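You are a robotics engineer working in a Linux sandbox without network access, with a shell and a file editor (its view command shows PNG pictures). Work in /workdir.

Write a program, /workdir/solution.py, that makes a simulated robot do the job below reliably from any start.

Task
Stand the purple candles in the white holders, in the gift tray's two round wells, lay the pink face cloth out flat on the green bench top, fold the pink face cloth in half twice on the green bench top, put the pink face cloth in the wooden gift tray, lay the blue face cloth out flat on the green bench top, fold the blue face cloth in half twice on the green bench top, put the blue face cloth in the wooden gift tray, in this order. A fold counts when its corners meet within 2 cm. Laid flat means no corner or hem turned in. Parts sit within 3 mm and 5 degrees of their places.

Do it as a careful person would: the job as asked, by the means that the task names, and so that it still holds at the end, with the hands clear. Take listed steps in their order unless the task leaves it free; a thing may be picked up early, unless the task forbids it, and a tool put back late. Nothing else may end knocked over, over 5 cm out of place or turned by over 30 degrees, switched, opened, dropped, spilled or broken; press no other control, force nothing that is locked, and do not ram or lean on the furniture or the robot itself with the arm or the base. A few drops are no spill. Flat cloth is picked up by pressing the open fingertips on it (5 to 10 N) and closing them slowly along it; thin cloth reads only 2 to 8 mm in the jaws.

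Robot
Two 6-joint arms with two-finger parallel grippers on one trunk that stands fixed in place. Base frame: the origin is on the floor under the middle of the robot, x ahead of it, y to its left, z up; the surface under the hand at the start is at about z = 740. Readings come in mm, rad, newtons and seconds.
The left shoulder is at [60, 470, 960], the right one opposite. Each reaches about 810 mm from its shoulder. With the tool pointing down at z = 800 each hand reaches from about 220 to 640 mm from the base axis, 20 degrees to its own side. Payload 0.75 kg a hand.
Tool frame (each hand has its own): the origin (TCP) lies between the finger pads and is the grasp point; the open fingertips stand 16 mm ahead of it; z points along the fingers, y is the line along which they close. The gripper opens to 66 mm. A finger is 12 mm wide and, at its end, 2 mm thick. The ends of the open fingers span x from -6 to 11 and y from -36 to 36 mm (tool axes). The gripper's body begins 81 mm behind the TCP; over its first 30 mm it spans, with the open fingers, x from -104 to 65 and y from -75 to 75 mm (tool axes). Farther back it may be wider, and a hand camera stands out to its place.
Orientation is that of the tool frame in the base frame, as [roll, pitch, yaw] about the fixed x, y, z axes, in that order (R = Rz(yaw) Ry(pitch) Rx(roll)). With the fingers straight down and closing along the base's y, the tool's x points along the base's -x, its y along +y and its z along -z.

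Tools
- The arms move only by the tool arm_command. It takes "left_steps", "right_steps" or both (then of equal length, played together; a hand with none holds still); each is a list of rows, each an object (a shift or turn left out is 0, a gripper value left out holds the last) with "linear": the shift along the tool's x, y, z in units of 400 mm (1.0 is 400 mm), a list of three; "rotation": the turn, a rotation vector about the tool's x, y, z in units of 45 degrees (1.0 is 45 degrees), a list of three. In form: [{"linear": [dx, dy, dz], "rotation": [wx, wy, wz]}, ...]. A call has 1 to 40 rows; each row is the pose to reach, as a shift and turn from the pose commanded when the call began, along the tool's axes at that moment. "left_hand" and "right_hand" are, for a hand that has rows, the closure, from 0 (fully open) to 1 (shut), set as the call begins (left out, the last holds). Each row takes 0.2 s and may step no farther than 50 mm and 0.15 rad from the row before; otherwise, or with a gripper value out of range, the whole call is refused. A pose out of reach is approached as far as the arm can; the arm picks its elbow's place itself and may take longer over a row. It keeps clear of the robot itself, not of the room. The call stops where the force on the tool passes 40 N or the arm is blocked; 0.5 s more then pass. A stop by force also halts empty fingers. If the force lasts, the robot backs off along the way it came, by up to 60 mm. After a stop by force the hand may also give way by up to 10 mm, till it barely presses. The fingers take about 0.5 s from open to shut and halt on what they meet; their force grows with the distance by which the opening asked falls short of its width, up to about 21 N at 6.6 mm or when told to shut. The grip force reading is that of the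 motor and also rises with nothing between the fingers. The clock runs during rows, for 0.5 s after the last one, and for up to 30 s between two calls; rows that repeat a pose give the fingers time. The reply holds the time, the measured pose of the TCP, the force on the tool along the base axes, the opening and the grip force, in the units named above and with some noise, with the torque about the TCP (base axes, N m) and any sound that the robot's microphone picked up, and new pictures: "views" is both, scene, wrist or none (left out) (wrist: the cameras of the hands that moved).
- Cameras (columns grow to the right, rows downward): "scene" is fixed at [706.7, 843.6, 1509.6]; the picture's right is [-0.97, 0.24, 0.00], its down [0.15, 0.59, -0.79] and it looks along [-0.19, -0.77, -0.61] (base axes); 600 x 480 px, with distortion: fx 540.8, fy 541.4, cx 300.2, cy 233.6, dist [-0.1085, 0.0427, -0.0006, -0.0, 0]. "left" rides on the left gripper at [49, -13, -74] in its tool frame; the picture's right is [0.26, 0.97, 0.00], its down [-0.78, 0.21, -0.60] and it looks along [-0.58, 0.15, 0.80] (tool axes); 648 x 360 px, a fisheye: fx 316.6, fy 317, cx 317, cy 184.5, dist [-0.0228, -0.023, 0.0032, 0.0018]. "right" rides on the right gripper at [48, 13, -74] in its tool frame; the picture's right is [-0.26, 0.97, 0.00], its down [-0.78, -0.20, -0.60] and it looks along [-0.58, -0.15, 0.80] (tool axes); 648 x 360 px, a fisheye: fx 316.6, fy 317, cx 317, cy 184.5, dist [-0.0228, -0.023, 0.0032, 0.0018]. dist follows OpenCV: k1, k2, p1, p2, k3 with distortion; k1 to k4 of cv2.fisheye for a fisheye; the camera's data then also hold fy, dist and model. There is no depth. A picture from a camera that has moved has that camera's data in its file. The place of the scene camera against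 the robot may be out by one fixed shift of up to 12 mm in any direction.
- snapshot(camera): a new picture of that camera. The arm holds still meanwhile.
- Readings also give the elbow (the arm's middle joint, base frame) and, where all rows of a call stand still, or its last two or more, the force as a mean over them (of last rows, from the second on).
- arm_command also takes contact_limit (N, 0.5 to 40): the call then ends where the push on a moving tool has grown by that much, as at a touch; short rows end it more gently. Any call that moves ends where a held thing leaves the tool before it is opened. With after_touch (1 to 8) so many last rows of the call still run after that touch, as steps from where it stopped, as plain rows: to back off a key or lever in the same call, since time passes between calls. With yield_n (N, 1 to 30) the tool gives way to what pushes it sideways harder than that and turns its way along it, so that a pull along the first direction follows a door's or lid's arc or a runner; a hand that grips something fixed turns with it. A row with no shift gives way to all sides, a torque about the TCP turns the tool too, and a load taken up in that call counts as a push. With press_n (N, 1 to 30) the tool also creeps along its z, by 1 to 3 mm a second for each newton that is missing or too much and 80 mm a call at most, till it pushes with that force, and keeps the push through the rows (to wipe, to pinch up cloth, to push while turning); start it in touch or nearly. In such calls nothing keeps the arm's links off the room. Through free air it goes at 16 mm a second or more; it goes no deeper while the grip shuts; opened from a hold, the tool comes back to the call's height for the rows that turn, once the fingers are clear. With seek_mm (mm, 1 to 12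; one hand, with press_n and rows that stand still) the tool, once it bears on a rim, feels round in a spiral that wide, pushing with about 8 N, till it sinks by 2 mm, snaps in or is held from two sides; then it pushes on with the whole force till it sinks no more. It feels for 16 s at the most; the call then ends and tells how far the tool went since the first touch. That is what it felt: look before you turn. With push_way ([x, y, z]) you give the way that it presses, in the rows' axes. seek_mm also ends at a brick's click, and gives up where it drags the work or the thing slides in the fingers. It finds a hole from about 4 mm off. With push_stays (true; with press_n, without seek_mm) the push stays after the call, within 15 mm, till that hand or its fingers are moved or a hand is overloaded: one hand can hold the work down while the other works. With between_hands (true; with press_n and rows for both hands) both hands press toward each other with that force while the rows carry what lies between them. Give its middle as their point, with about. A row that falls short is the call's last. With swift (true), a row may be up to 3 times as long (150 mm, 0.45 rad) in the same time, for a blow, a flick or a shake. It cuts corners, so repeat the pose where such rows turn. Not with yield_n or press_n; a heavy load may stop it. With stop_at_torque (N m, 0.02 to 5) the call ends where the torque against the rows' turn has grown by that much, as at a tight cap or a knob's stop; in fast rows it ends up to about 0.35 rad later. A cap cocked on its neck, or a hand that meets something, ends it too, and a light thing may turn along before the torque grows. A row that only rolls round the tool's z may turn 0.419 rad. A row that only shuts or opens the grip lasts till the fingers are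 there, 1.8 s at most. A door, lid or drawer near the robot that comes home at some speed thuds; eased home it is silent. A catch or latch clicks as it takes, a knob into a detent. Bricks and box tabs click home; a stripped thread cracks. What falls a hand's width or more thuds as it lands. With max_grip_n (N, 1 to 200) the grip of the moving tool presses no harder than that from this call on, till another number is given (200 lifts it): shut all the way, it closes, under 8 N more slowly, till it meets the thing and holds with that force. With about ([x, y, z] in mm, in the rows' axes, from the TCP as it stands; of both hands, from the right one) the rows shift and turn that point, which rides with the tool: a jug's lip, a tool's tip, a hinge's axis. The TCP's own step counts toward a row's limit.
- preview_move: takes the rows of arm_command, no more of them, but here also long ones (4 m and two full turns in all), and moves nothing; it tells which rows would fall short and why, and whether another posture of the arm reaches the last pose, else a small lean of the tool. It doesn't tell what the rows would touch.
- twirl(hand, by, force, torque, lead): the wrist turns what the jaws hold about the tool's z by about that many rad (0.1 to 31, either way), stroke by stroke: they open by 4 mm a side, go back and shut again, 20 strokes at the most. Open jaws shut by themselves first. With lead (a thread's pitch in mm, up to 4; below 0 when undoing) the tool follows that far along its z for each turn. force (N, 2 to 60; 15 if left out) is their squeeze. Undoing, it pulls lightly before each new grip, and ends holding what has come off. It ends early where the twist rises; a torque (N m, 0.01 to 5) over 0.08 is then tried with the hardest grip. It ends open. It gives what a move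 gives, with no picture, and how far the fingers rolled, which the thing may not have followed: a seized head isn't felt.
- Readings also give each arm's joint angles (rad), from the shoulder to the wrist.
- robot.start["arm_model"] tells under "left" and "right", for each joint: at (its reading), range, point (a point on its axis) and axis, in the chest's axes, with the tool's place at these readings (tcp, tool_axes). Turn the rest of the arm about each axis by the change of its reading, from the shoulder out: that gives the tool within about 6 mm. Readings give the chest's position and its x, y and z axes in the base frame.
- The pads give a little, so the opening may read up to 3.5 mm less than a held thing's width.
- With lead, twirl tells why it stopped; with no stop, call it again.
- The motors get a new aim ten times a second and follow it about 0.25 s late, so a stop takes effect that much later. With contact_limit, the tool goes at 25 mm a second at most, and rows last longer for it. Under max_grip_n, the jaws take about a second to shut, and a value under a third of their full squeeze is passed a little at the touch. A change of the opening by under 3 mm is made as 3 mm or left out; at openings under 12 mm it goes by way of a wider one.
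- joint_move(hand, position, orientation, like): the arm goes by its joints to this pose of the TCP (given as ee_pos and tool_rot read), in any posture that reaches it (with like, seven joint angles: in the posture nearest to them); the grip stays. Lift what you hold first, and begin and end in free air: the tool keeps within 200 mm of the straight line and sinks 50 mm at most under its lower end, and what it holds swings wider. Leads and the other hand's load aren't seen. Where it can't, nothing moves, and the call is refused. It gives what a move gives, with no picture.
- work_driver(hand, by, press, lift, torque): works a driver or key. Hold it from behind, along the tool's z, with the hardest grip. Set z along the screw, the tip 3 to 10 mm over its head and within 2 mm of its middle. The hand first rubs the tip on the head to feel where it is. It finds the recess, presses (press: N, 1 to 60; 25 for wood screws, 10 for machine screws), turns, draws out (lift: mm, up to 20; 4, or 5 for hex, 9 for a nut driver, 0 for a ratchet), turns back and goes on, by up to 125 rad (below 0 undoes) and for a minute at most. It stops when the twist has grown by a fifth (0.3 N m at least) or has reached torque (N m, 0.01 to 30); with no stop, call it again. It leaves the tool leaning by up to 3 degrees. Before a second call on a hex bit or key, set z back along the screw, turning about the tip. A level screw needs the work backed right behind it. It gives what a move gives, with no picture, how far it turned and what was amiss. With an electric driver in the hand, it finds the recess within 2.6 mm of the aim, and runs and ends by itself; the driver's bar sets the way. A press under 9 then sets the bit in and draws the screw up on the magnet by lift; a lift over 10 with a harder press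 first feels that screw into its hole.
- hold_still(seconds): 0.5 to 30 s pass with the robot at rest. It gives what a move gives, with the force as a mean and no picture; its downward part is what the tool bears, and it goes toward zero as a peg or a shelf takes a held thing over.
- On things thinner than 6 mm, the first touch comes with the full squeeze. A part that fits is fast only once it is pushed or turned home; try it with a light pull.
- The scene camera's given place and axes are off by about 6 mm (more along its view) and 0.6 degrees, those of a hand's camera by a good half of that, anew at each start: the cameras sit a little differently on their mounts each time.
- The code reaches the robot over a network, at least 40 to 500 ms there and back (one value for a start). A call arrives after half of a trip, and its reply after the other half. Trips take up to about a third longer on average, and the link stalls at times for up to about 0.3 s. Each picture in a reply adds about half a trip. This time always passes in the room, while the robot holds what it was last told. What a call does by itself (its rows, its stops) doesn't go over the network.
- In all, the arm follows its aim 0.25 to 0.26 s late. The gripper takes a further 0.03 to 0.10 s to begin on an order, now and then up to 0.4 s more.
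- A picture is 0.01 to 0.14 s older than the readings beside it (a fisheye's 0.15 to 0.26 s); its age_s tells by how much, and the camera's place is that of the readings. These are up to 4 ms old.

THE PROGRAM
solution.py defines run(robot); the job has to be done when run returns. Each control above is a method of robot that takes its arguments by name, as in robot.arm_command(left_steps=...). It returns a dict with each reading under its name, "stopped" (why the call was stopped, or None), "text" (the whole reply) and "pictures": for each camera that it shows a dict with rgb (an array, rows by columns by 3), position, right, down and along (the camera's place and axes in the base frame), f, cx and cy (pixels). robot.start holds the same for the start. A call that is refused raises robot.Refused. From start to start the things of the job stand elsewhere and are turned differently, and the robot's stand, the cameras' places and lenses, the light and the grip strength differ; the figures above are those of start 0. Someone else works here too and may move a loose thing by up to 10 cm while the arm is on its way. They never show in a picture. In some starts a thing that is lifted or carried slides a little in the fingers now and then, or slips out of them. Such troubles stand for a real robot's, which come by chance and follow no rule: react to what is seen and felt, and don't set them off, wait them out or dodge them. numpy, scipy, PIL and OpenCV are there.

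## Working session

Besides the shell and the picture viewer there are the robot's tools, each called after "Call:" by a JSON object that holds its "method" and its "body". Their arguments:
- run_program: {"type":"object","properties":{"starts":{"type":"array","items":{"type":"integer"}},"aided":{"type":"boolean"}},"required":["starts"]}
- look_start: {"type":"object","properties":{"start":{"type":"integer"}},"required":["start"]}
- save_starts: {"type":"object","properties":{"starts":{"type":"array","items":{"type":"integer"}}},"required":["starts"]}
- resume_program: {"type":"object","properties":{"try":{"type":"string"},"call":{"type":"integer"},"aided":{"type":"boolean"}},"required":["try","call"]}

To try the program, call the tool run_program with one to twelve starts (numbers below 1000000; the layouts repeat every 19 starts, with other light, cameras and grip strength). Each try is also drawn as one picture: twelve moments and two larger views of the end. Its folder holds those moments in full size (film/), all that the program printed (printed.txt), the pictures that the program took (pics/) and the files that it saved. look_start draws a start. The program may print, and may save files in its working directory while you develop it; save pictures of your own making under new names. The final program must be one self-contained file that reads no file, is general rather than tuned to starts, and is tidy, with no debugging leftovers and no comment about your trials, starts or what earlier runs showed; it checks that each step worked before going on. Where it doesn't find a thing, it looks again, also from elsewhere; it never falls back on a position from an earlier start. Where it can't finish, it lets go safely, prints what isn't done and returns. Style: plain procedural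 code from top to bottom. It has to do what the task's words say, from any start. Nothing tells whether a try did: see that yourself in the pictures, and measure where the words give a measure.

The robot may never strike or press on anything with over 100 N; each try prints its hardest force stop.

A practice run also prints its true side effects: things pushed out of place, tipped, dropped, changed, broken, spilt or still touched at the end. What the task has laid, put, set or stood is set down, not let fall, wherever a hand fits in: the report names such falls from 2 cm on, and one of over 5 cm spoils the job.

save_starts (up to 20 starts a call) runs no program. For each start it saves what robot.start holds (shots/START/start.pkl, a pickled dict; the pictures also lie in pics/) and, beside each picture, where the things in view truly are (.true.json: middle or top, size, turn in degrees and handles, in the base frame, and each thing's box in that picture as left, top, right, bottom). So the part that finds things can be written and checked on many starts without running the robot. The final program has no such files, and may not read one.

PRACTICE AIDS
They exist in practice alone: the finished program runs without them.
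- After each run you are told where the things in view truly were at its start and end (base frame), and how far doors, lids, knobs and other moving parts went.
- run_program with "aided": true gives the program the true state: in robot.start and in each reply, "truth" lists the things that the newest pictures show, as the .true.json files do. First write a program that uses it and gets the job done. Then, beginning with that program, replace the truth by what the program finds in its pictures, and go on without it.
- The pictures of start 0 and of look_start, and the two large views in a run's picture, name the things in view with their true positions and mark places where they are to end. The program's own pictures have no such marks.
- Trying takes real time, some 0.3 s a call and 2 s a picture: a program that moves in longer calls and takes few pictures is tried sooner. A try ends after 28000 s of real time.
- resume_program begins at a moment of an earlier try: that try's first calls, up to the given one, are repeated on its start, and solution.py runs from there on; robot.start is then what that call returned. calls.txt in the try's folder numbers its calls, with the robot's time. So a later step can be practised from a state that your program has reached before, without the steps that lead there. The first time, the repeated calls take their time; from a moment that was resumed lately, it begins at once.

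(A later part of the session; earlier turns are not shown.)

```bash
cd /workdir && cat src/p0_head.py src/p1_motion.py
```

```text
"""Pack the gift tray: stand the candles in their holders in the wells, then flatten, fold and pack both face cloths.

Lengths are in mm and angles in rad. A pose is [x, y, z, yaw, lean_x, lean_y]: the TCP, the turn about the vertical
(0: the fingers close along y and the camera looks along x) and the lean of the fingers away from straight down.
"""
import itertools

import cv2
import numpy as np
from scipy.ndimage import maximum_filter1d
from scipy.optimize import least_squares
from scipy.spatial.transform import Rotation

HANDS = ('left', 'right')
SIDE = {'left': 1.0, 'right': -1.0}
TABLE = 740.0
UP = np.array([0.0, 0.0, 1.0])
FINGERTIP = np.array([3.0, 0.0, 16.0])   # middle between the fingertips, tool frame
OPEN = 66.0
WRIST_TO_TCP = 200.0
PLAY = np.array([3.3, 11.5, 0.0, 8.0, 3.0, 3.5, 3.0]) / 1000   # how far a joint's aim must lead it against friction
ARM, REACH = 605.0, 587.0                # shoulder to wrist: stretched out, and with a reserve
LOWEST_UPPER_ARM = 0.19
STAND_FRONT = 170.0
HULL = np.array([[x, y * sign, z] for sign in (-1, 1) for x, y, z in   # outermost points of a hand, tool frame
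                 [(85, 25, -85), (80, 25, -115), (-104, 25, -90), (0, 75, -85), (35, 35, -200), (-35, 35, -200)]], float)

TRAY_HALF = np.array([200.0, 90.0])      # tray frame: x from the wells' end to the far end, z from the bench top
TRAY_WALL, TRAY_HEIGHT, TRAY_FLOOR = 7.0, 34.0, 5.0
BLOCK_END, BLOCK_HEIGHT = -130.0, 24.0
WELLS, WELL_RADIUS = np.array([[-165.2, -41.6], [-165.2, 41.6]]), 25.3
PARTS = {'holder': {'radius': 24.3, 'height': 48.0, 'grip': 25.0},
         'candle': {'radius': 19.3, 'height': 62.0, 'grip': 21.0}}
HOLDER_BORE, HOLDER_FLOOR = 20.3, 5.0

CLOTH, LAYER = 257.0, 5.5                # a face cloth's side and thickness
SPOTS = {'pink': 108.0, 'blue': -45.0}   # where along the tray each cloth is to lie
FAR_LOOK, NEAR_LOOK = (115.0, 0.0, 40), (45.0, 15.0, 16)   # distance back, distance past the place, how far to search
SCOOP = [(-7.0, 0.55, 54.0), (1.0, 0.55, 45.0), (9.0, 0.65, 36.0), (18.0, 0.8, 28.0)]   # depth, roll, opening

HUES = {'pink': (-14, 30, 0.10), 'purple': (38, 85, 0.20), 'blue': (105, 165, 0.16),
        'green': (180, 255, 0.13), 'wood': (-85, -38, 0.12)}

rig = {}      # the robot and, for each hand, its readings and its calibration
world = {}    # what has been found on the bench


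class GiveUp(Exception):
    """A step could not be finished."""


# ---------------------------------------------------------------- geometry

def turn(vector):
    return Rotation.from_rotvec(vector).as_matrix()


def rotation_vector(matrix):
    return Rotation.from_matrix(matrix).as_rotvec()


def heading(angle):
    return np.array([np.cos(angle), np.sin(angle)])


def bearing(vector):
    return np.arctan2(vector[1], vector[0])


def wrap(angle):
    return (angle + np.pi) % (2 * np.pi) - np.pi


def length(vector):
    return np.linalg.norm(vector, axis=-1)


def unit(vector):
    return vector / (np.linalg.norm(vector, axis=-1, keepdims=True) + 1e-9)


def turned(vector, angle):
    return turn(UP * angle)[:2, :2] @ vector


def leaning(lean):
    return turn([lean[1], -lean[0], 0.0])


def tool_axes(pose):
    return leaning(pose[4:]) @ turn(UP * pose[3]) @ np.diag([-1.0, 1.0, -1.0])


def yaw_and_lean(axes):
    lean = unit(axes[:2, 2]) * np.arccos(np.clip(-axes[2, 2], -1.0, 1.0))
    return bearing(-(leaning(-lean) @ axes)[:, 0]), lean


def wrist_offset(hand, position, axes):
    return position - WRIST_TO_TCP * axes[:, 2] - rig[hand]['shoulder']


def arm_plane(hand, position, axes):
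    return turn(UP * bearing(wrist_offset(hand, position, axes)))


def as_read(hand, pose):
    """The position and axes that the readings show when the hand truly has this pose."""
    position, axes = pose[:3] - rig[hand]['shift'], tool_axes(pose)
    return position, turn(-arm_plane(hand, position, axes) @ rig[hand]['tilt']) @ axes


def in_reach(hand, pose):
    wrist = wrist_offset(hand, *as_read(hand, pose))
    upper_arm = np.arcsin(wrist[2] / length(wrist)) + np.arccos(min(1.0, length(wrist) / ARM))
    return length(wrist) <= REACH and upper_arm >= LOWEST_UPPER_ARM


def arm_bearing(hand, xy):
    return bearing(xy[:2] - rig[hand]['shoulder'][:2])


def pose_at(hand, tip, yaw, lean=(0.0, 0.0)):
    """The pose with the fingertips at tip; the yaw is taken within the wrist's range."""
    middle = arm_bearing(hand, np.asarray(tip, float))
    pose = np.r_[tip, middle + wrap(yaw - middle), lean]
    pose[:3] -= tool_axes(pose) @ FINGERTIP
    return pose


def rolled_pose(hand, tip, yaw, lean, roll):
    """A pose that leans forward about the closing line, and is then rolled (a lean vector) as a whole."""
    return pose_at(hand, tip, *yaw_and_lean(leaning(roll) @ tool_axes(np.r_[tip, yaw, lean * heading(yaw)])))


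def reaching(hand, tip, yaw, lean=(0.0, 0.0)):
    """The pose at this lean, or leaning as much farther away from the shoulder as the reach needs."""
    outward = heading(arm_bearing(hand, np.asarray(tip, float)))
    for angle in np.arange(0.0, 1.2, 0.035):
        pose = pose_at(hand, tip, yaw, lean + angle * outward)
        if in_reach(hand, pose):
            break
    return pose


def tip_of(pose):
    return pose[:3] + tool_axes(pose) @ FINGERTIP


def shifted(pose, shift):
    return pose + np.r_[shift, 0.0, 0.0, 0.0]


def backed(pose, distance):
    return shifted(pose, -distance * tool_axes(pose)[:, 2])


# ---------------------------------------------------------------- readings and moves

def update_pose(hand):
    """Turn a hand's readings into its true pose, by its calibration."""
    arm = rig[hand]
    axes = turn(arm_plane(hand, arm['read_at'], arm['read_axes']) @ arm['tilt']) @ arm['read_axes']
    yaw, lean = yaw_and_lean(axes)
    middle = arm_bearing(hand, arm['read_at'])
    arm['axes'] = axes
    arm['pose'] = np.r_[arm['read_at'] + arm['shift'], middle + wrap(yaw - middle), lean]


def take_readings(reply):
    for hand in HANDS:
        if hand + '_ee_pos' in reply:
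            arm = rig[hand]
            arm['read_at'] = np.array(reply[hand + '_ee_pos'], float)
            arm['read_axes'] = Rotation.from_euler('xyz', reply[hand + '_tool_rot']).as_matrix()
            arm['angles'], arm['width'] = np.array(reply[hand + '_joint angles']), reply[hand + '_width']
            update_pose(hand)
    return reply


def set_up(robot):
    rig.clear()
    world.clear()
    rig.update(robot=robot, scene_shift=np.zeros(3))
    for hand in HANDS:
        model = robot.start['arm_model'][hand]
        rig[hand] = {'model': model, 'shoulder': np.add(robot.start['chest position'], model['point'][1]),
                     'tilt': np.zeros(3), 'shift': np.zeros(3), 'mount': np.zeros(3), 'lead': np.zeros(7)}
    take_readings(robot.hold_still(seconds=0.5))
    for hand in HANDS:
        rig[hand]['sent_axes'] = rig[hand]['read_axes']


def jacobian(hand, angles):
    """The TCP's shift and turn for a turn of each joint."""
    model = rig[hand]['model']
    points, axes = np.array(model['point'] + [model['tcp']], float), np.array(model['axis'], float)
    for joint, change in enumerate(angles - model['at']):
        rotation = turn(axes[joint] * change)
        points[joint:] = points[joint] + (points[joint:] - points[joint]) @ rotation.T
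        axes[joint:] = axes[joint:] @ rotation.T
    return np.vstack([np.cross(axes, points[-1] - points[:-1]).T, axes.T])


def rows_through(hand, poses):
    """The rows that take the hand through true poses, with the aims leading the joints the way they turn."""
    arm, rows = rig[hand], []
    angles, lead, wanted, sent = arm['angles'], arm['lead'], arm['lead'], arm['sent_axes']
    weight = np.array([1.0, 1.0, 1.0, 200.0, 200.0, 200.0])
    for before, pose in zip([arm['pose']] + poses, poses):
        rates = jacobian(hand, angles)
        step = np.r_[pose[:3] - before[:3], rotation_vector(tool_axes(pose) @ tool_axes(before).T)]
        change = np.linalg.lstsq(rates * weight[:, None], step * weight, rcond=0.02)[0]
        angles, wanted = angles + change, np.clip(wanted + 8.0 * change, -PLAY, PLAY)
        lead = lead + np.clip(wanted - lead, -PLAY, PLAY)
        extra = rates @ (lead - arm['lead'])
        position, axes = as_read(hand, pose)
        axes = turn(extra[3:]) @ axes
        rows.append({'linear': (sent.T @ (position + extra[:3] - arm['read_at']) / 400.0).tolist(),
                     'rotation': (rotation_vector(sent.T @ axes @ arm['read_axes'].T @ sent) / (np.pi / 4)).tolist()})
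    arm['lead'] = lead
    return rows


def send(rows, grip, options):
    """One arm_command; grip is the opening, for all hands that have rows or by hand."""
    for hand in rows:
        options[hand + '_steps'] = rows[hand]
        opening = grip.get(hand) if isinstance(grip, dict) else grip
        if opening is not None:
            options[hand + '_hand'] = float(np.clip(1.0 - opening / OPEN, 0.0, 1.0))
    reply = take_readings(rig['robot'].arm_command(**options))
    for hand in rows:
        arm = rig[hand]
        arm['sent_axes'] = arm['sent_axes'] @ turn(np.array(rows[hand][-1]['rotation']) * np.pi / 4)
        if 'measured' in (reply['stopped'] or '') or length(rotation_vector(arm['sent_axes'].T @ arm['read_axes'])) > 0.12:
            arm['sent_axes'], arm['lead'] = arm['read_axes'], np.zeros(7)
    return reply


def move(paths, speed=190.0, grip=None, rest=0, views=None, **options):
    """Move hands together through lists of poses of equal length; speed (mm/s) may be given for each leg."""
    hands = list(paths)
    legs = np.array([[rig[hand]['pose']] + list(paths[hand]) for hand in hands]).transpose(1, 0, 2)
    speeds = np.broadcast_to(speed, len(legs) - 1)
    steps = []
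    for start, end, leg_speed in zip(legs, legs[1:], speeds):
        swing = np.abs(end[:, 3] - start[:, 3]) + length(end[:, 4:] - start[:, 4:])
        count = int(np.ceil(max(length(end[:, :3] - start[:, :3]).max() / (0.2 * leg_speed), swing.max() / 0.12, 1)))
        steps += [start + (end - start) * k / count for k in range(1, count + 1)]
    steps += [steps[-1]] * max(rest, 2 - len(steps))
    for first in range(0, len(steps), 40):
        part = steps[first:first + 40]
        rows = {hand: rows_through(hand, [step[k] for step in part]) for k, hand in enumerate(hands)}
        last = {'views': views} if views and first + 40 >= len(steps) else {}
        reply = send(rows, grip, {**options, **last})
        if reply['stopped']:
            break
    return reply


def go(hand, *poses, **options):
    return move({hand: poses}, **options)


def stay(hands, rows=2, grip=None, **options):
    """Keep the commanded poses while the fingers move or the tool presses."""
    still = [{'linear': [0.0, 0.0, 0.0], 'rotation': [0.0, 0.0, 0.0]}] * rows
    return send({hand: still for hand in hands}, grip, options)


def raised(hand, height):
    """The hand's present pose with the fingertips at least this high over the bench."""
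    pose = rig[hand]['pose']
    return shifted(pose, UP * max(0.0, TABLE + height - tip_of(pose)[2]))


def parking_pose(hand):
    return pose_at(hand, np.r_[rig[hand]['shoulder'][:2] + [185.0, -20.0 * SIDE[hand]], TABLE + 250.0], 0.0)


def park(hands=HANDS, views=None):
    """Lift the hands and take them out of the scene camera's way."""
    hands = [hand for hand in hands if length(rig[hand]['pose'][:3] - parking_pose(hand)[:3]) > 30.0] or hands[:1]
    return move({hand: [raised(hand, 130.0), parking_pose(hand)] for hand in hands}, views=views)
```

```bash
cd /workdir && cat src/p4_seecloth.py
```

```text
# ---------------------------------------------------------------- seeing cloth

def cloth_plan(pic, name, points, foot=0.0):
    """For points of a plan: +1 under the cloth, -1 beside it and 0 where the picture doesn't tell."""
    other = (pic['greenness'] > 0.08) | (pic['log'].max(axis=2) > np.log(50.0))
    signs = np.where(colour(pic, name) > 0, 1.0, -1.0 * other)
    plan = np.minimum(plan_view(pic, signs, points, foot), plan_view(pic, signs, points, foot + LAYER))
    low, high = world['bench']
    known = np.all((points > low - [60.0, -4.0]) & (points < high + [0.0, -4.0 if name == 'blue' else 60.0]), axis=-1)
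    if pic['camera'] in HANDS:
        rays = (at_height(points, foot) - pic['position']) @ rig[pic['camera']]['axes']
        known &= rays[..., 0] > -0.42 * rays[..., 2]   # farther on, the fingers are in the way
    return (plan * known).astype(np.float32)


def cloth_outline(pic, name, foot=0.0):
    """The cloth's outline on the bench, counterclockwise in steps of 2 mm; None if it doesn't show."""
    low = world['bench'][0] - 60.0
    plan = cloth_plan(pic, name, grid(low, world['bench'][1] + 60.0, 1.5), foot)
    patch = biggest_patch(cv2.GaussianBlur(plan, (0, 0), 1.0) > 0.1)
    if patch.sum() < 1500:
        return None
    contours, _ = cv2.findContours(patch.astype(np.uint8), cv2.RETR_EXTERNAL, cv2.CHAIN_APPROX_NONE)
    points = low + 1.5 * max(contours, key=len)[:, 0, ::-1]
    points = sum(np.roll(points, k, axis=0) for k in (-1, 0, 1)) / 3
    way = np.r_[0.0, np.cumsum(length(np.diff(points, axis=0)))]
    return np.stack([np.interp(np.arange(0.0, way[-1], 2.0), way, values) for values in points.T], axis=1)


def area(outline):
    return cv2.contourArea(outline.astype(np.float32))


def side_of(direction, way):
    """An edge's direction and the direction into the cloth, for an edge that runs with (1) or against (-1) the outline."""
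    return unit(direction), turned(unit(direction), way * np.pi / 2)


def outline_corners(outline):
    """The outline's corners, each with its two sides and with how much it looks like a corner of the cloth (0 to 1)."""
    def chords(near, far):
        return [np.roll(outline, -way * far, axis=0) - np.roll(outline, -way * near, axis=0) for way in (1, -1)]

    def bends(near, far):
        after, before = chords(near, far)
        return wrap(bearing(after.T) - bearing(-before.T))

    bend, sharp, true_bend = bends(0, 10), bends(1, 6), bends(3, 16)
    corners = []
    for index in np.flatnonzero((bend == maximum_filter1d(bend, 21, mode='wrap')) & (bend > 0.55)):
        sides = [side_of(chord[index], way) for chord, way in zip(chords(3, 16), (1, -1))]
        rightness = np.interp(true_bend[index], [0.7, 1.15, 1.45, 1.8, 2.4], [0.05, 0.4, 1.0, 1.0, 0.6])
        sharpness = np.clip(sharp[index] / max(true_bend[index], 0.7) / 0.85, 0.3, 1.0)
        place = outline[index] - 3.0 * unit(sides[0][0] + sides[1][0])
        corners.append({'index': index, 'place': place, 'sides': sides, 'inset': 17.0, 'merit': rightness * sharpness})
    return corners


def straight_run(outline, index, way):
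    """The points of the outline from one of them on, as far as they keep close to a straight line."""
    points = outline[(index + way * np.arange(min(150, len(outline) // 2))) % len(outline)] - outline[index]
    count = 2
    while count < len(points) and np.abs(points[:count] @ turned(unit(points[count]), np.pi / 2)).max() < 9.0:
        count += 1
    return outline[index] + points[:count]


def rectangle(outline, forward=(1.0, 0.0)):
    """The outline as a rectangle: its middle, its axis nearest to forward, its sides along and across that, and its misfit."""
    angle = np.radians(cv2.minAreaRect(outline.astype(np.float32))[2])
    axis = max((heading(angle + k * np.pi / 2) for k in range(4)), key=lambda direction: direction @ forward)
    axes = np.array([axis, turned(axis, np.pi / 2)])
    local = outline @ axes.T
    low, high = np.percentile(local, [8, 92], axis=0)
    beyond = np.maximum(low - local, local - high).max(axis=1)
    gaps = [length(local - corner).min() for corner in itertools.product(*zip(low, high))]
    return {'middle': (low + high) / 2 @ axes, 'axes': axes, 'sides': high - low,
            'misfit': max(np.abs(beyond).max(), max(gaps))}


def corner_of(shape, far, left, inset):
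    """A rectangle's corner (far and left are 1 or -1), held across the side that runs to the left or the right."""
    forward, sideways = -far * shape['axes'][0], -left * shape['axes'][1]
    place = shape['middle'] + shape['sides'] / 2 * [far, left] @ shape['axes']
    return {'place': place, 'sides': [(sideways, forward), (forward, sideways)], 'inset': inset}


def edge_hold(place, side):
    return {'place': place, 'sides': [side, (-side[0], side[1])], 'inset': 0.0}


def other_side(hold):
    return {**hold, 'sides': hold['sides'][::-1]}


def sight_hold(pic, name, hold, search, swing=0.45):
    """Put a corner or a point of an edge where the picture shows it; False if there is none near."""
    is_corner, arm = hold['inset'] > 0.0, 28 if pic['camera'] in HANDS else 50
    offsets = grid([-search - arm] * 2, [search + arm + 1] * 2, 1.0)
    plan = cloth_plan(pic, name, hold['place'] + offsets)
    known, window, total = (plan != 0).astype(np.float32), grid((-arm, -arm), (arm + 1, arm + 1), 1.0), 0.0
    for along, inward in hold['sides']:
        responses = []
        for angle in np.linspace(-swing, swing, 9):
            u, v = window @ turned(along, angle), window @ turned(inward, angle)
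            kernel = ((u > 0) & (u < arm) & (np.abs(v) < 5.0)) * np.clip(v, -1.0, 1.0)
            in_view = np.maximum(cv2.filter2D(known, -1, np.abs(kernel)), 0.6 * np.abs(kernel).sum())
            responses.append(cv2.filter2D(plan, -1, kernel) / in_view - 0.1 * abs(angle))
        total = total + np.max(responses, axis=0) / 2
    astray = length(offsets) > search if is_corner else np.abs(offsets @ hold['sides'][0][0]) > 1.0
    scores = (total - 0.15 * (length(offsets) / search) ** 2 - 9.0 * astray).ravel()
    best = scores.argmax()
    dbg('quiet sight', pic['camera'], hold['place'], offsets.reshape(-1, 2)[best], float(total.ravel()[best]))
    if total.ravel()[best] < 0.5:
        return False
    hold['place'] = hold['place'] + offsets.reshape(-1, 2)[best]
    return True
```

```bash
cd /workdir && cat src/p5_cloth.py
```

```text
# ---------------------------------------------------------------- taking hold of cloth

def can_take(hand, pose):
    """Whether the hand reaches a pose, clear of its stand, the tray, the candles and what stands beside the bench."""
    points = pose[:3] + HULL @ tool_axes(pose).T
    local = to_tray(points)
    over_tray = np.all(np.abs(local[:, :2]) < TRAY_HALF + 12.0, axis=1)
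    least = np.select([points[:, 0] < STAND_FRONT + 6.0, over_tray & (local[:, 0] < BLOCK_END + 10.0), over_tray,
                       np.abs(points[:, 1] - world['bench'][:, 1].mean()) > np.ptp(world['bench'][:, 1]) / 2 + 45.0],
                      [135.0, 88.0, TRAY_HEIGHT + 8.0, 80.0], 15.0)
    return np.all(local[:, 2] > least) and abs(pose[3] - arm_bearing(hand, pose)) < 2.6 and in_reach(hand, pose)


def holding(hands):
    return all(0.8 < rig[hand]['width'] < 22.0 for hand in hands)


def carry(stations, **options):
    """Take cloth through stations, each a pose by hand; None if it slipped or the hands were held up."""
    reply = move({hand: [station[hand] for station in stations] for hand in stations[0]}, **options)
    arrived = all(length(rig[hand]['pose'][:3] - pose[:3]) < 45.0 for hand, pose in stations[-1].items())
    if not (arrived and holding(stations[0])): dbg('CARRY FAILED', arrived, [rig[h]['width'] for h in stations[0]])
    return reply if arrived and holding(stations[0]) else None


def pressing(hands, force):
    way = np.mean([rig[hand]['sent_axes'].T @ -UP for hand in hands], axis=0)
    return {'press_n': force, 'push_way': way.tolist()}


def correct_height(hand, error):
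    rig[hand]['shift'] = rig[hand]['shift'] - UP * np.clip(0.7 * error, -5.0, 5.0)
    update_pose(hand)


def let_go_of_cloth(hands, opening=40.0):
    stay(hands, 2, grip=opening)
    move({hand: [raised(hand, 60.0)] for hand in hands})


def look_at_holds(name, holds, poses, look):
    """Bring the hands, turned as in poses, over their holds and correct these; False if one doesn't show."""
    back, past, search = look
    paths = {}
    for hand, pose in poses.items():
        view = backed(shifted(pose, at_height(holds[hand]['place'] + past * heading(pose[3]), 0.0) - tip_of(pose)), back)
        paths[hand] = [raised(hand, 130.0), shifted(view, UP * 25.0), view] if look == FAR_LOOK else [view]
    reply = move(paths, speed=200.0 if look == FAR_LOOK else 140.0, grip=30.0, rest=2, views='wrist')
    return all([sight_hold(picture(hand, reply), name, holds[hand], search) for hand in holds])


def pinch_ways(hand, hold, swings, wanted_lean):
    """The cost, the lean and the pose of each way in which a hand can pinch a hold across its first side."""
    (along, inward), ways = hold['sides'][0], []
    tip = at_height(hold['place'] + hold['inset'] * along + 3.0 * inward, 0.0)
    for swing, lean in itertools.product(swings, np.arange(-0.6, 0.86, 0.06)):
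        pose = pose_at(hand, tip, bearing(along) + swing, lean * heading(bearing(along) + swing))
        if in_reach(hand, backed(pose, 100.0)) and can_take(hand, shifted(pose, UP * -4.0)):
            ways.append((abs(np.sin(swing)) + abs(lean - wanted_lean), lean, pose))
    return ways


def hand_extent(lean):
    """How far a hand stands out from its fingertips in the direction in which it faces."""
    return max(104.0 * np.cos(lean) - 100.0 * np.sin(lean), 50.0 - 216.0 * np.sin(lean))


def pinch_poses(holds):
    """The best poses for one hand or for both to pinch their holds, or None."""
    if len(holds) == 1:
        (hand, hold), = holds.items()
        ways = [way for choice in (hold, other_side(hold))
                for way in pinch_ways(hand, choice, (0.0, 0.5, -0.5, np.pi, np.pi + 0.5, np.pi - 0.5), 0.0)]
        return {hand: min(ways, key=lambda way: way[0])[2]} if ways else None
    spacing = length(holds['left']['place'] - holds['right']['place']) - sum(hold['inset'] for hold in holds.values())
    ways = [(left[0] + right[0], left[2], right[2])
            for left, right in itertools.product(*(pinch_ways(hand, holds[hand], (0.0, 0.3, -0.3), 0.24) for hand in HANDS))
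            if hand_extent(left[1]) + hand_extent(right[1]) + 20.0 < spacing]
    return dict(zip(HANDS, min(ways, key=lambda way: way[0])[1:])) if ways else None


def pinch(name, holds):
    """Close in on holds by the hands' cameras and pinch the cloth there; False if a hand comes away empty."""
    poses = pinch_poses(holds)
    for look in (FAR_LOOK, NEAR_LOOK):
        if poses is None or not look_at_holds(name, holds, poses, look):
            dbg('NOT SIGHTED' if poses else 'NO POSES')
            return False
        poses = pinch_poses(holds)
    if poses is None:
        dbg('NO POSES')
        return False
    hands = list(poses)
    move({hand: [shifted(pose, UP * height) for height in (30.0, 10.0, 0.0)] for hand, pose in poses.items()},
         speed=[120.0, 100.0, 40.0])
    stay(hands, 7, **pressing(hands, 6.0))
    heights = {hand: tip_of(rig[hand]['pose'])[2] - TABLE for hand in hands}
    stay(hands, 4, grip=0.0, **pressing(hands, 6.0))
    for hand in hands: dbg('pinched', hand, poses[hand], 'z %.1f' % heights[hand], tip_of(rig[hand]['pose']) - tip_of(poses[hand]), 'W', rig[hand]['width'])
    if not holding(hands):
        let_go_of_cloth(hands)
        return False
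    for hand in hands:
        if rig[hand]['width'] < 4.5:
            correct_height(hand, heights[hand] - 1.5)
    return True


def scoop(hand, name, hold, lean):
    """Slide a finger under all layers of a folded cloth's edge and grip them; False if the hand comes away empty."""
    along, inward = hold['sides'][0]
    view = {hand: rolled_pose(hand, at_height(hold['place'], 0.0), bearing(along), 0.0, 0.5 * inward)}
    if not all(look_at_holds(name, {hand: hold}, view, look) for look in (FAR_LOOK, NEAR_LOOK)):
        return False
    edge = edge_hold(hold['place'] + hold['inset'] * along, (along, inward))

    def jaws(depth, roll, opening):
        middle = at_height(edge['place'] + depth * inward, 0.0) + opening / 2 * np.r_[np.cos(roll) * inward, np.sin(roll)]
        return rolled_pose(hand, middle, bearing(along), lean, roll * inward)

    if not look_at_holds(name, {hand: edge}, {hand: jaws(*SCOOP[0])}, NEAR_LOOK):
        return False
    start = jaws(*SCOOP[0])
    go(hand, *(shifted(start, UP * height) for height in (25.0, 10.0, 0.0)), speed=[120.0, 100.0, 40.0], grip=SCOOP[0][2])
    stay([hand], 8, **pressing([hand], 4.0))
    lowest = tip_of(rig[hand]['pose'])[2] - abs(rig[hand]['axes'][2, 1]) * rig[hand]['width'] / 2 - TABLE
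    correct_height(hand, lowest / 0.7)
    for step in SCOOP[1:]:
        go(hand, jaws(*step), speed=25.0, grip=step[2], rest=2, **pressing([hand], 4.0))
    stay([hand], 4, grip=0.0, **pressing([hand], 4.0))
    hold['depth'] = (tip_of(rig[hand]['pose'])[:2] - edge['place']) @ inward
    dbg('scooped', hand, 'z %.1f depth %.1f' % (lowest, hold['depth']), 'W', rig[hand]['width'])
    return holding([hand])


# ---------------------------------------------------------------- laying a cloth out flat

def drag_out(hand):
    """Let the cloth hang from one hand, and draw it out along the bench in front of the robot."""
    start = max(world['tray'][1] + TRAY_HALF[1] + 55.0, -45.0)
    end = min(start + 355.0, world['bench'][1, 1] - 40.0) if hand == 'left' else start + 150.0
    pose = rig[hand]['pose']
    lifted = [reaching(hand, at_height(tip_of(pose)[:2], max(190.0, tip_of(pose)[2] - TABLE)), pose[3], pose[4:]),
              reaching(hand, at_height([385.0, start + 60.0], 375.0), 0.0)]
    drawn = [reaching(hand, at_height([385.0, y], height), 0.0)
             for y, height in ((start, 360.0), ((start + end) / 2, 185.0), (end, 10.0))]
    if carry([{hand: pose} for pose in lifted], speed=200.0):
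        carry([{hand: pose} for pose in drawn], speed=170.0)
    let_go_of_cloth([hand], 50.0)


def facing_pair(middle, height, spacing):
    """Poses of both hands that hold a hem across the robot's front."""
    lean = next(lean for lean in np.arange(0.25, 1.5, 0.05) if 2 * hand_extent(lean) + 20.0 < spacing)
    return {hand: reaching(hand, at_height(middle + [0.0, SIDE[hand] * spacing / 2], height),
                           -SIDE[hand] * np.pi / 2, np.array([0.0, -SIDE[hand] * lean])) for hand in HANDS}


def lay_down(holds):
    """Let the cloth hang between both hands, and lay it down from the far side toward the robot."""
    full, corners = CLOTH - 35.0, [SIDE[hand] for hand in HANDS if holds[hand]['inset'] > 0.0]
    gap = length(tip_of(rig['left']['pose']) - tip_of(rig['right']['pose']))
    spacing = min(full, gap + (15.0 if len(corners) == 2 else 3.0))
    across = max(world['tray'][1] + TRAY_HALF[1] + CLOTH / 2 + 22.0, -40.0) + sum(corners) * (full - spacing) / 2
    top = 280.0 if len(corners) == 2 else 340.0
    start, hung = {hand: raised(hand, 50.0) for hand in HANDS}, facing_pair(np.array([470.0, across]), top, spacing)
    stations = [start]
    for share in (0.25, 0.5, 0.75):
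        poses = {hand: start[hand] + share * (hung[hand] - start[hand]) for hand in HANDS}
        line = tip_of(poses['left']) - tip_of(poses['right'])
        stations.append({hand: shifted(poses[hand], SIDE[hand] * unit(line) * (gap - length(line)) / 2) for hand in HANDS})
    way = [facing_pair(np.array([x, across]), height, spacing)
           for x, height in ((610.0, top), (470.0, 160.0), (340.0, 40.0), (303.0, 6.0))]
    if carry(stations + [hung], speed=170.0) and carry(way[:1], rest=1) and carry(way[1:], speed=150.0):
        let_go_of_cloth(HANDS)


def hem_holds(outline, corners):
    """Pairs of holds along a stretch of the outline that begins at a corner, each with its merit."""
    pairs = []
    for first, second in itertools.permutations(corners, 2):
        line = second['place'] - first['place']
        facing = min(first['sides'][0][0] @ unit(line), -second['sides'][1][0] @ unit(line))
        if 0.75 * CLOTH < length(line) < CLOTH + 18.0 and facing > 0.8:
            pairs.append((1.5 * first['merit'] * second['merit'] * facing, first, other_side(second)))
    for corner, way in itertools.product(corners, (1, -1)):
        run = straight_run(outline, corner['index'], way)
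        span = min(length(run[-1] - corner['place']) - 18.0, CLOTH - 20.0)
        if span > 135.0:
            index = np.abs(length(run - corner['place']) - span).argmin()
            point = edge_hold(run[index], side_of(run[index - 20] - run[index], -way))
            pairs.append((0.9 * corner['merit'] * span / CLOTH, corner if way == 1 else other_side(corner), point))
    return pairs


def spread_out(name, pic, outline, both_hands, missed):
    """One move toward a flat cloth: lay it down by a hem if both hands can take one, else draw it out by a corner."""
    corners = outline_corners(outline)
    for corner in corners:
        corner['merit'] *= 0.5 ** sum(length(corner['place'] - place) < 25.0 for place in missed)
        if not on_bench(corner['place'], -20.0): corner['merit'] *= 0.3
    options = [(merit, dict(zip(HANDS, holds))) for merit, *pair in hem_holds(outline, corners) if both_hands
               for holds in (pair, pair[::-1]) if merit > 0.3
               and unit(holds[0]['place'] - holds[1]['place'])[1] > -0.35]
    options.sort(key=lambda option: -option[0] - 0.01 * unit(option[1]['left']['place'] - option[1]['right']['place'])[1])
    toward_camera = unit(pic['position'][:2] - outline.mean(axis=0))
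    corners.sort(key=lambda corner: -corner['merit'] * (1.0 + 0.3 * unit(corner['place'] - outline.mean(axis=0)) @ toward_camera))
    options += [(corner['merit'], {hand: corner}) for hand in HANDS for corner in corners]
    for merit, holds in options:
        if pinch_poses(holds):
            dbg('PLAN', '%.2f' % merit, {h: (x['place'], x['inset']) for h, x in holds.items()})
            missed += [hold['place'] for hold in holds.values()]
            if pinch(name, holds):
                missed.clear()
                lay_down(holds) if len(holds) == 2 else drag_out(*holds)
            return len(holds)
    raise GiveUp('the %s face cloth is out of reach' % name)


# ---------------------------------------------------------------- folding and packing

def far_corners(shape):
    return {hand: corner_of(shape, 1, SIDE[hand], 17.0) for hand in HANDS}


def fold_once(name, shape):
    """Bring the far corners onto the near ones with both hands; False if the cloth was left unfolded."""
    holds, goals = far_corners(shape), {}
    if not pinch(name, holds):
        return False
    starts = {hand: rig[hand]['pose'] for hand in HANDS}
    for hand, hold in holds.items():
        goals[hand] = corner_of(shape, -1, SIDE[hand], (tip_of(starts[hand])[:2] - hold['place']) @ hold['sides'][0][0])
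        goals[hand]['place'] += hold['place'] - far_corners(shape)[hand]['place'] + 10.0 * shape['axes'][0]
    dbg('insets', [g['inset'] for g in goals.values()])

    def station(share, height):
        poses = {}
        for hand, goal in goals.items():
            (along, inward), start = goal['sides'][0], starts[hand]
            end = goal['place'] + goal['inset'] * along + 5.0 * inward - 3.0 * shape['axes'][1]
            yaw = start[3] + 2 * share * wrap(bearing(along) - start[3])
            poses[hand] = reaching(hand, at_height(tip_of(start)[:2] * (1 - share) + end * share, height), yaw,
                                   start[4:] * (1 - share) + 0.1 * heading(yaw) * share)
        return poses

    arc = [(0.06, 35.0), (0.25, 78.0), (0.5, 95.0), (0.72, 78.0), (0.87, 38.0)]
    reply = carry([station(*step) for step in arc], speed=120.0, rest=2, views='wrist')
    if reply is None:
        return False
    for hand, goal in goals.items():
        sight_hold(picture(hand, reply), name, goal, 24, 0.2)
    if carry([station(0.97, 24.0), station(1.0, 11.0)], speed=60.0, rest=1) is None:
        return False
    dbg('fold 1 at', [tip_of(rig[h]['pose']) - tip_of(station(1.0, 11.0)[h]) for h in HANDS])
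    let_go_of_cloth(HANDS, 30.0)
    return True


def fold_again(name, shape):
    """Turn the strip's left half over like a page with the left hand; False if the strip was left unfolded."""
    hand, lean, hold = 'left', 0.3, other_side(corner_of(shape, -1, 1, 60.0))
    scene_error = -hold['place']
    if not scoop(hand, name, hold, lean):
        return False
    scene_error += hold['place']
    tip = tip_of(rig[hand]['pose'])[:2]
    inset, span = (tip - hold['place']) @ shape['axes'][0], shape['sides'][1] - 14.0

    def page(place, height, roll, axis):
        return {hand: rolled_pose(hand, at_height(place, height), bearing(axis) - np.pi / 2, lean, roll * axis)}

    across = np.array([0.0, 1.0])
    nearest = next(y for y in np.arange(0.0, 400.0, 5.0) if in_reach(hand, page([365.0, y], 25.0, 0.75, across)[hand]))
    start, tail = np.array([365.0, max(nearest + span, tip[1])]), tip - span * shape['axes'][1]
    for place in np.linspace(tip, start, 10):
        tail = place - span * unit(place - tail)
    axis = unit(start - tail)
    reply = carry([{hand: shifted(rig[hand]['pose'], UP * 16.0)}, page(start, 24.0, -0.4, axis)], speed=120.0, rest=1, views='both')
    if reply is None:
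        return False
    forward = turned(axis, -np.pi / 2)
    corner = {'place': tail - inset * forward - scene_error, 'sides': [(forward, axis), (axis, forward)], 'inset': inset}
    if sight_hold(picture('scene', reply), name, corner, 35, 0.2):
        tail = corner['place'] + scene_error + inset * forward
    axis = unit(start - tail)
    edge = edge_hold(tail - 12.0 * turned(axis, -np.pi / 2), (turned(axis, -np.pi / 2), axis))
    dbg('tail', tail, 'inset %.1f' % inset, 'scene error', scene_error)

    def station(share, height, roll):
        end = tail + ((edge['place'] - tail) @ axis + 13.0) * axis
        return page(start + share * (end - start), height, roll, axis)

    arc = [(0.06, 45.0, -0.3), (0.25, 85.0, -0.1), (0.5, 100.0, 0.3), (0.68, 88.0, 0.65), (0.85, 58.0, 0.75)]
    reply = carry([station(*step) for step in arc], speed=120.0, rest=2, views='wrist')
    if reply is None:
        return False
    sight_hold(picture(hand, reply), name, edge, 22, 0.15)
    if carry([station(0.96, 39.0, 0.75), station(1.0, 25.0, 0.75)], speed=60.0, rest=1) is None:
        return False
    dbg('fold 2 at', tip_of(rig[hand]['pose']) - tip_of(station(1.0, 25.0, 0.75)[hand]), 'W', rig[hand]['width'])
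    stay([hand], 2, grip=26.0)
    go(hand, station(1.08, 40.0, 0.65)[hand], station(1.12, 80.0, 0.45)[hand], speed=80.0)
    return True


def put_in_tray(name, shape):
    """Carry the folded cloth by its open edge and lay it in the tray; False if it didn't get there."""
    hand, yaw = 'right', world['tray'][2]
    way = [(40.0, 165.0, 0.7), (35.0, 115.0, 0.65), (0.0, 75.0, 0.6), (-18.0, 45.0, 0.6), (-24.0, 22.0, 0.55)]

    def station(across, height, roll, lean):
        tip = from_tray([SPOTS[name] - 6.0, across, height])
        return rolled_pose(hand, tip, yaw, lean, roll * heading(yaw + np.pi / 2))

    lean = next((lean for lean in np.arange(0.0, 0.7, 0.05) if all(in_reach(hand, station(*step, lean)) for step in way)), 0.7)
    if not scoop(hand, name, other_side(corner_of(shape, -1, -1, 60.0)), lean):
        return False
    pose = rig[hand]['pose']
    carry([{hand: shifted(pose, UP * 35.0)}], speed=100.0, rest=1, views='both')
    if not carry([{hand: shifted(pose, [0.0, -10.0, 150.0])}, {hand: station(*way[0], lean)}], speed=120.0, rest=2, views='both'):
        return False
    dbg('over tray W', rig[hand]['width'], 'lean %.2f' % lean)
    if not carry([{hand: station(*step, lean)} for step in way[1:]], speed=80.0, rest=1, views='wrist'):
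        return False
    stay([hand], 2, grip=32.0)
    go(hand, station(-42.0, 42.0, 0.5, lean), station(-60.0, 95.0, 0.4, lean), speed=80.0)
    return True


def has_shape(shape, folds):
    """Whether the outline is that of a cloth that lies flat (0 folds) or is neatly folded once or twice."""
    wanted = np.array([[CLOTH, CLOTH], [CLOTH / 2 + 3.0, CLOTH + 4.0], [CLOTH / 2 + 6.0, CLOTH / 2 + 5.0]])[folds]
    return np.abs(shape['sides'] - wanted).max() < 16.0 and shape['misfit'] < (17.0, 19.0, 24.0)[folds]


def lies_in_tray(name, pic):
    outline = cloth_outline(pic, name, 18.0)
    if outline is None:
        return False
    shape = rectangle(outline)
    off = to_tray(at_height(shape['middle'], 0.0))[:2] - [SPOTS[name], 0.0]
    dbg('in tray', shape['sides'], 'misfit %.0f' % shape['misfit'], off)
    return np.abs(off).max() < 35.0 and shape['sides'].max() < 170.0


def free_hands():
    """After a move that went wrong: lay down what still hangs from a hand, and open both."""
    high = [hand for hand in HANDS if holding([hand]) and tip_of(rig[hand]['pose'])[2] > TABLE + 45.0]
    shut = [hand for hand in HANDS if rig[hand]['width'] < 22.0 and hand not in high[:1]]
    if shut:
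        let_go_of_cloth(shut)
    if high:
        park([hand for hand in HANDS if hand != high[0]])
        drag_out(high[0])


def pack_cloth(name):
    """Lay a cloth out flat, fold it twice and put it in the tray; a look after each move tells what comes next."""
    folds, missed, stale, widest = 0, [], 0, 0.0
    for _ in range(MOVES):
        free_hands()
        pic = picture('scene', park(views='scene'))
        tell(name, 'folds %d' % folds)
        if folds == 3 and lies_in_tray(name, pic):
            return
        outline = cloth_outline(pic, name)
        if outline is None:
            continue
        shape = rectangle(outline)
        dbg('SHAPE', folds, shape['sides'], 'misfit %.0f area %.2f' % (shape['misfit'], area(outline) / CLOTH ** 2), shape['middle'])
        if folds == 3 or not has_shape(shape, folds):
            folds = 0
        if folds == 2:
            find_tray(pic)
            folds += put_in_tray(name, shape)
        elif folds == 1:
            folds += fold_again(name, shape)
        elif has_shape(shape, 0) and shape['axes'][0, 0] > 0.96 and pinch_poses(far_corners(shape)):
            folds += fold_once(name, shape)
            stale, widest = 0, 0.0
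        else:
            stale = 0 if area(outline) > 1.03 * widest else stale + 1
            widest = max(widest, area(outline))
            if spread_out(name, pic, outline, stale < 2, missed) == 1:
                stale, widest = 0, 0.0
    raise GiveUp('the %s face cloth could not be folded and packed' % name)
```

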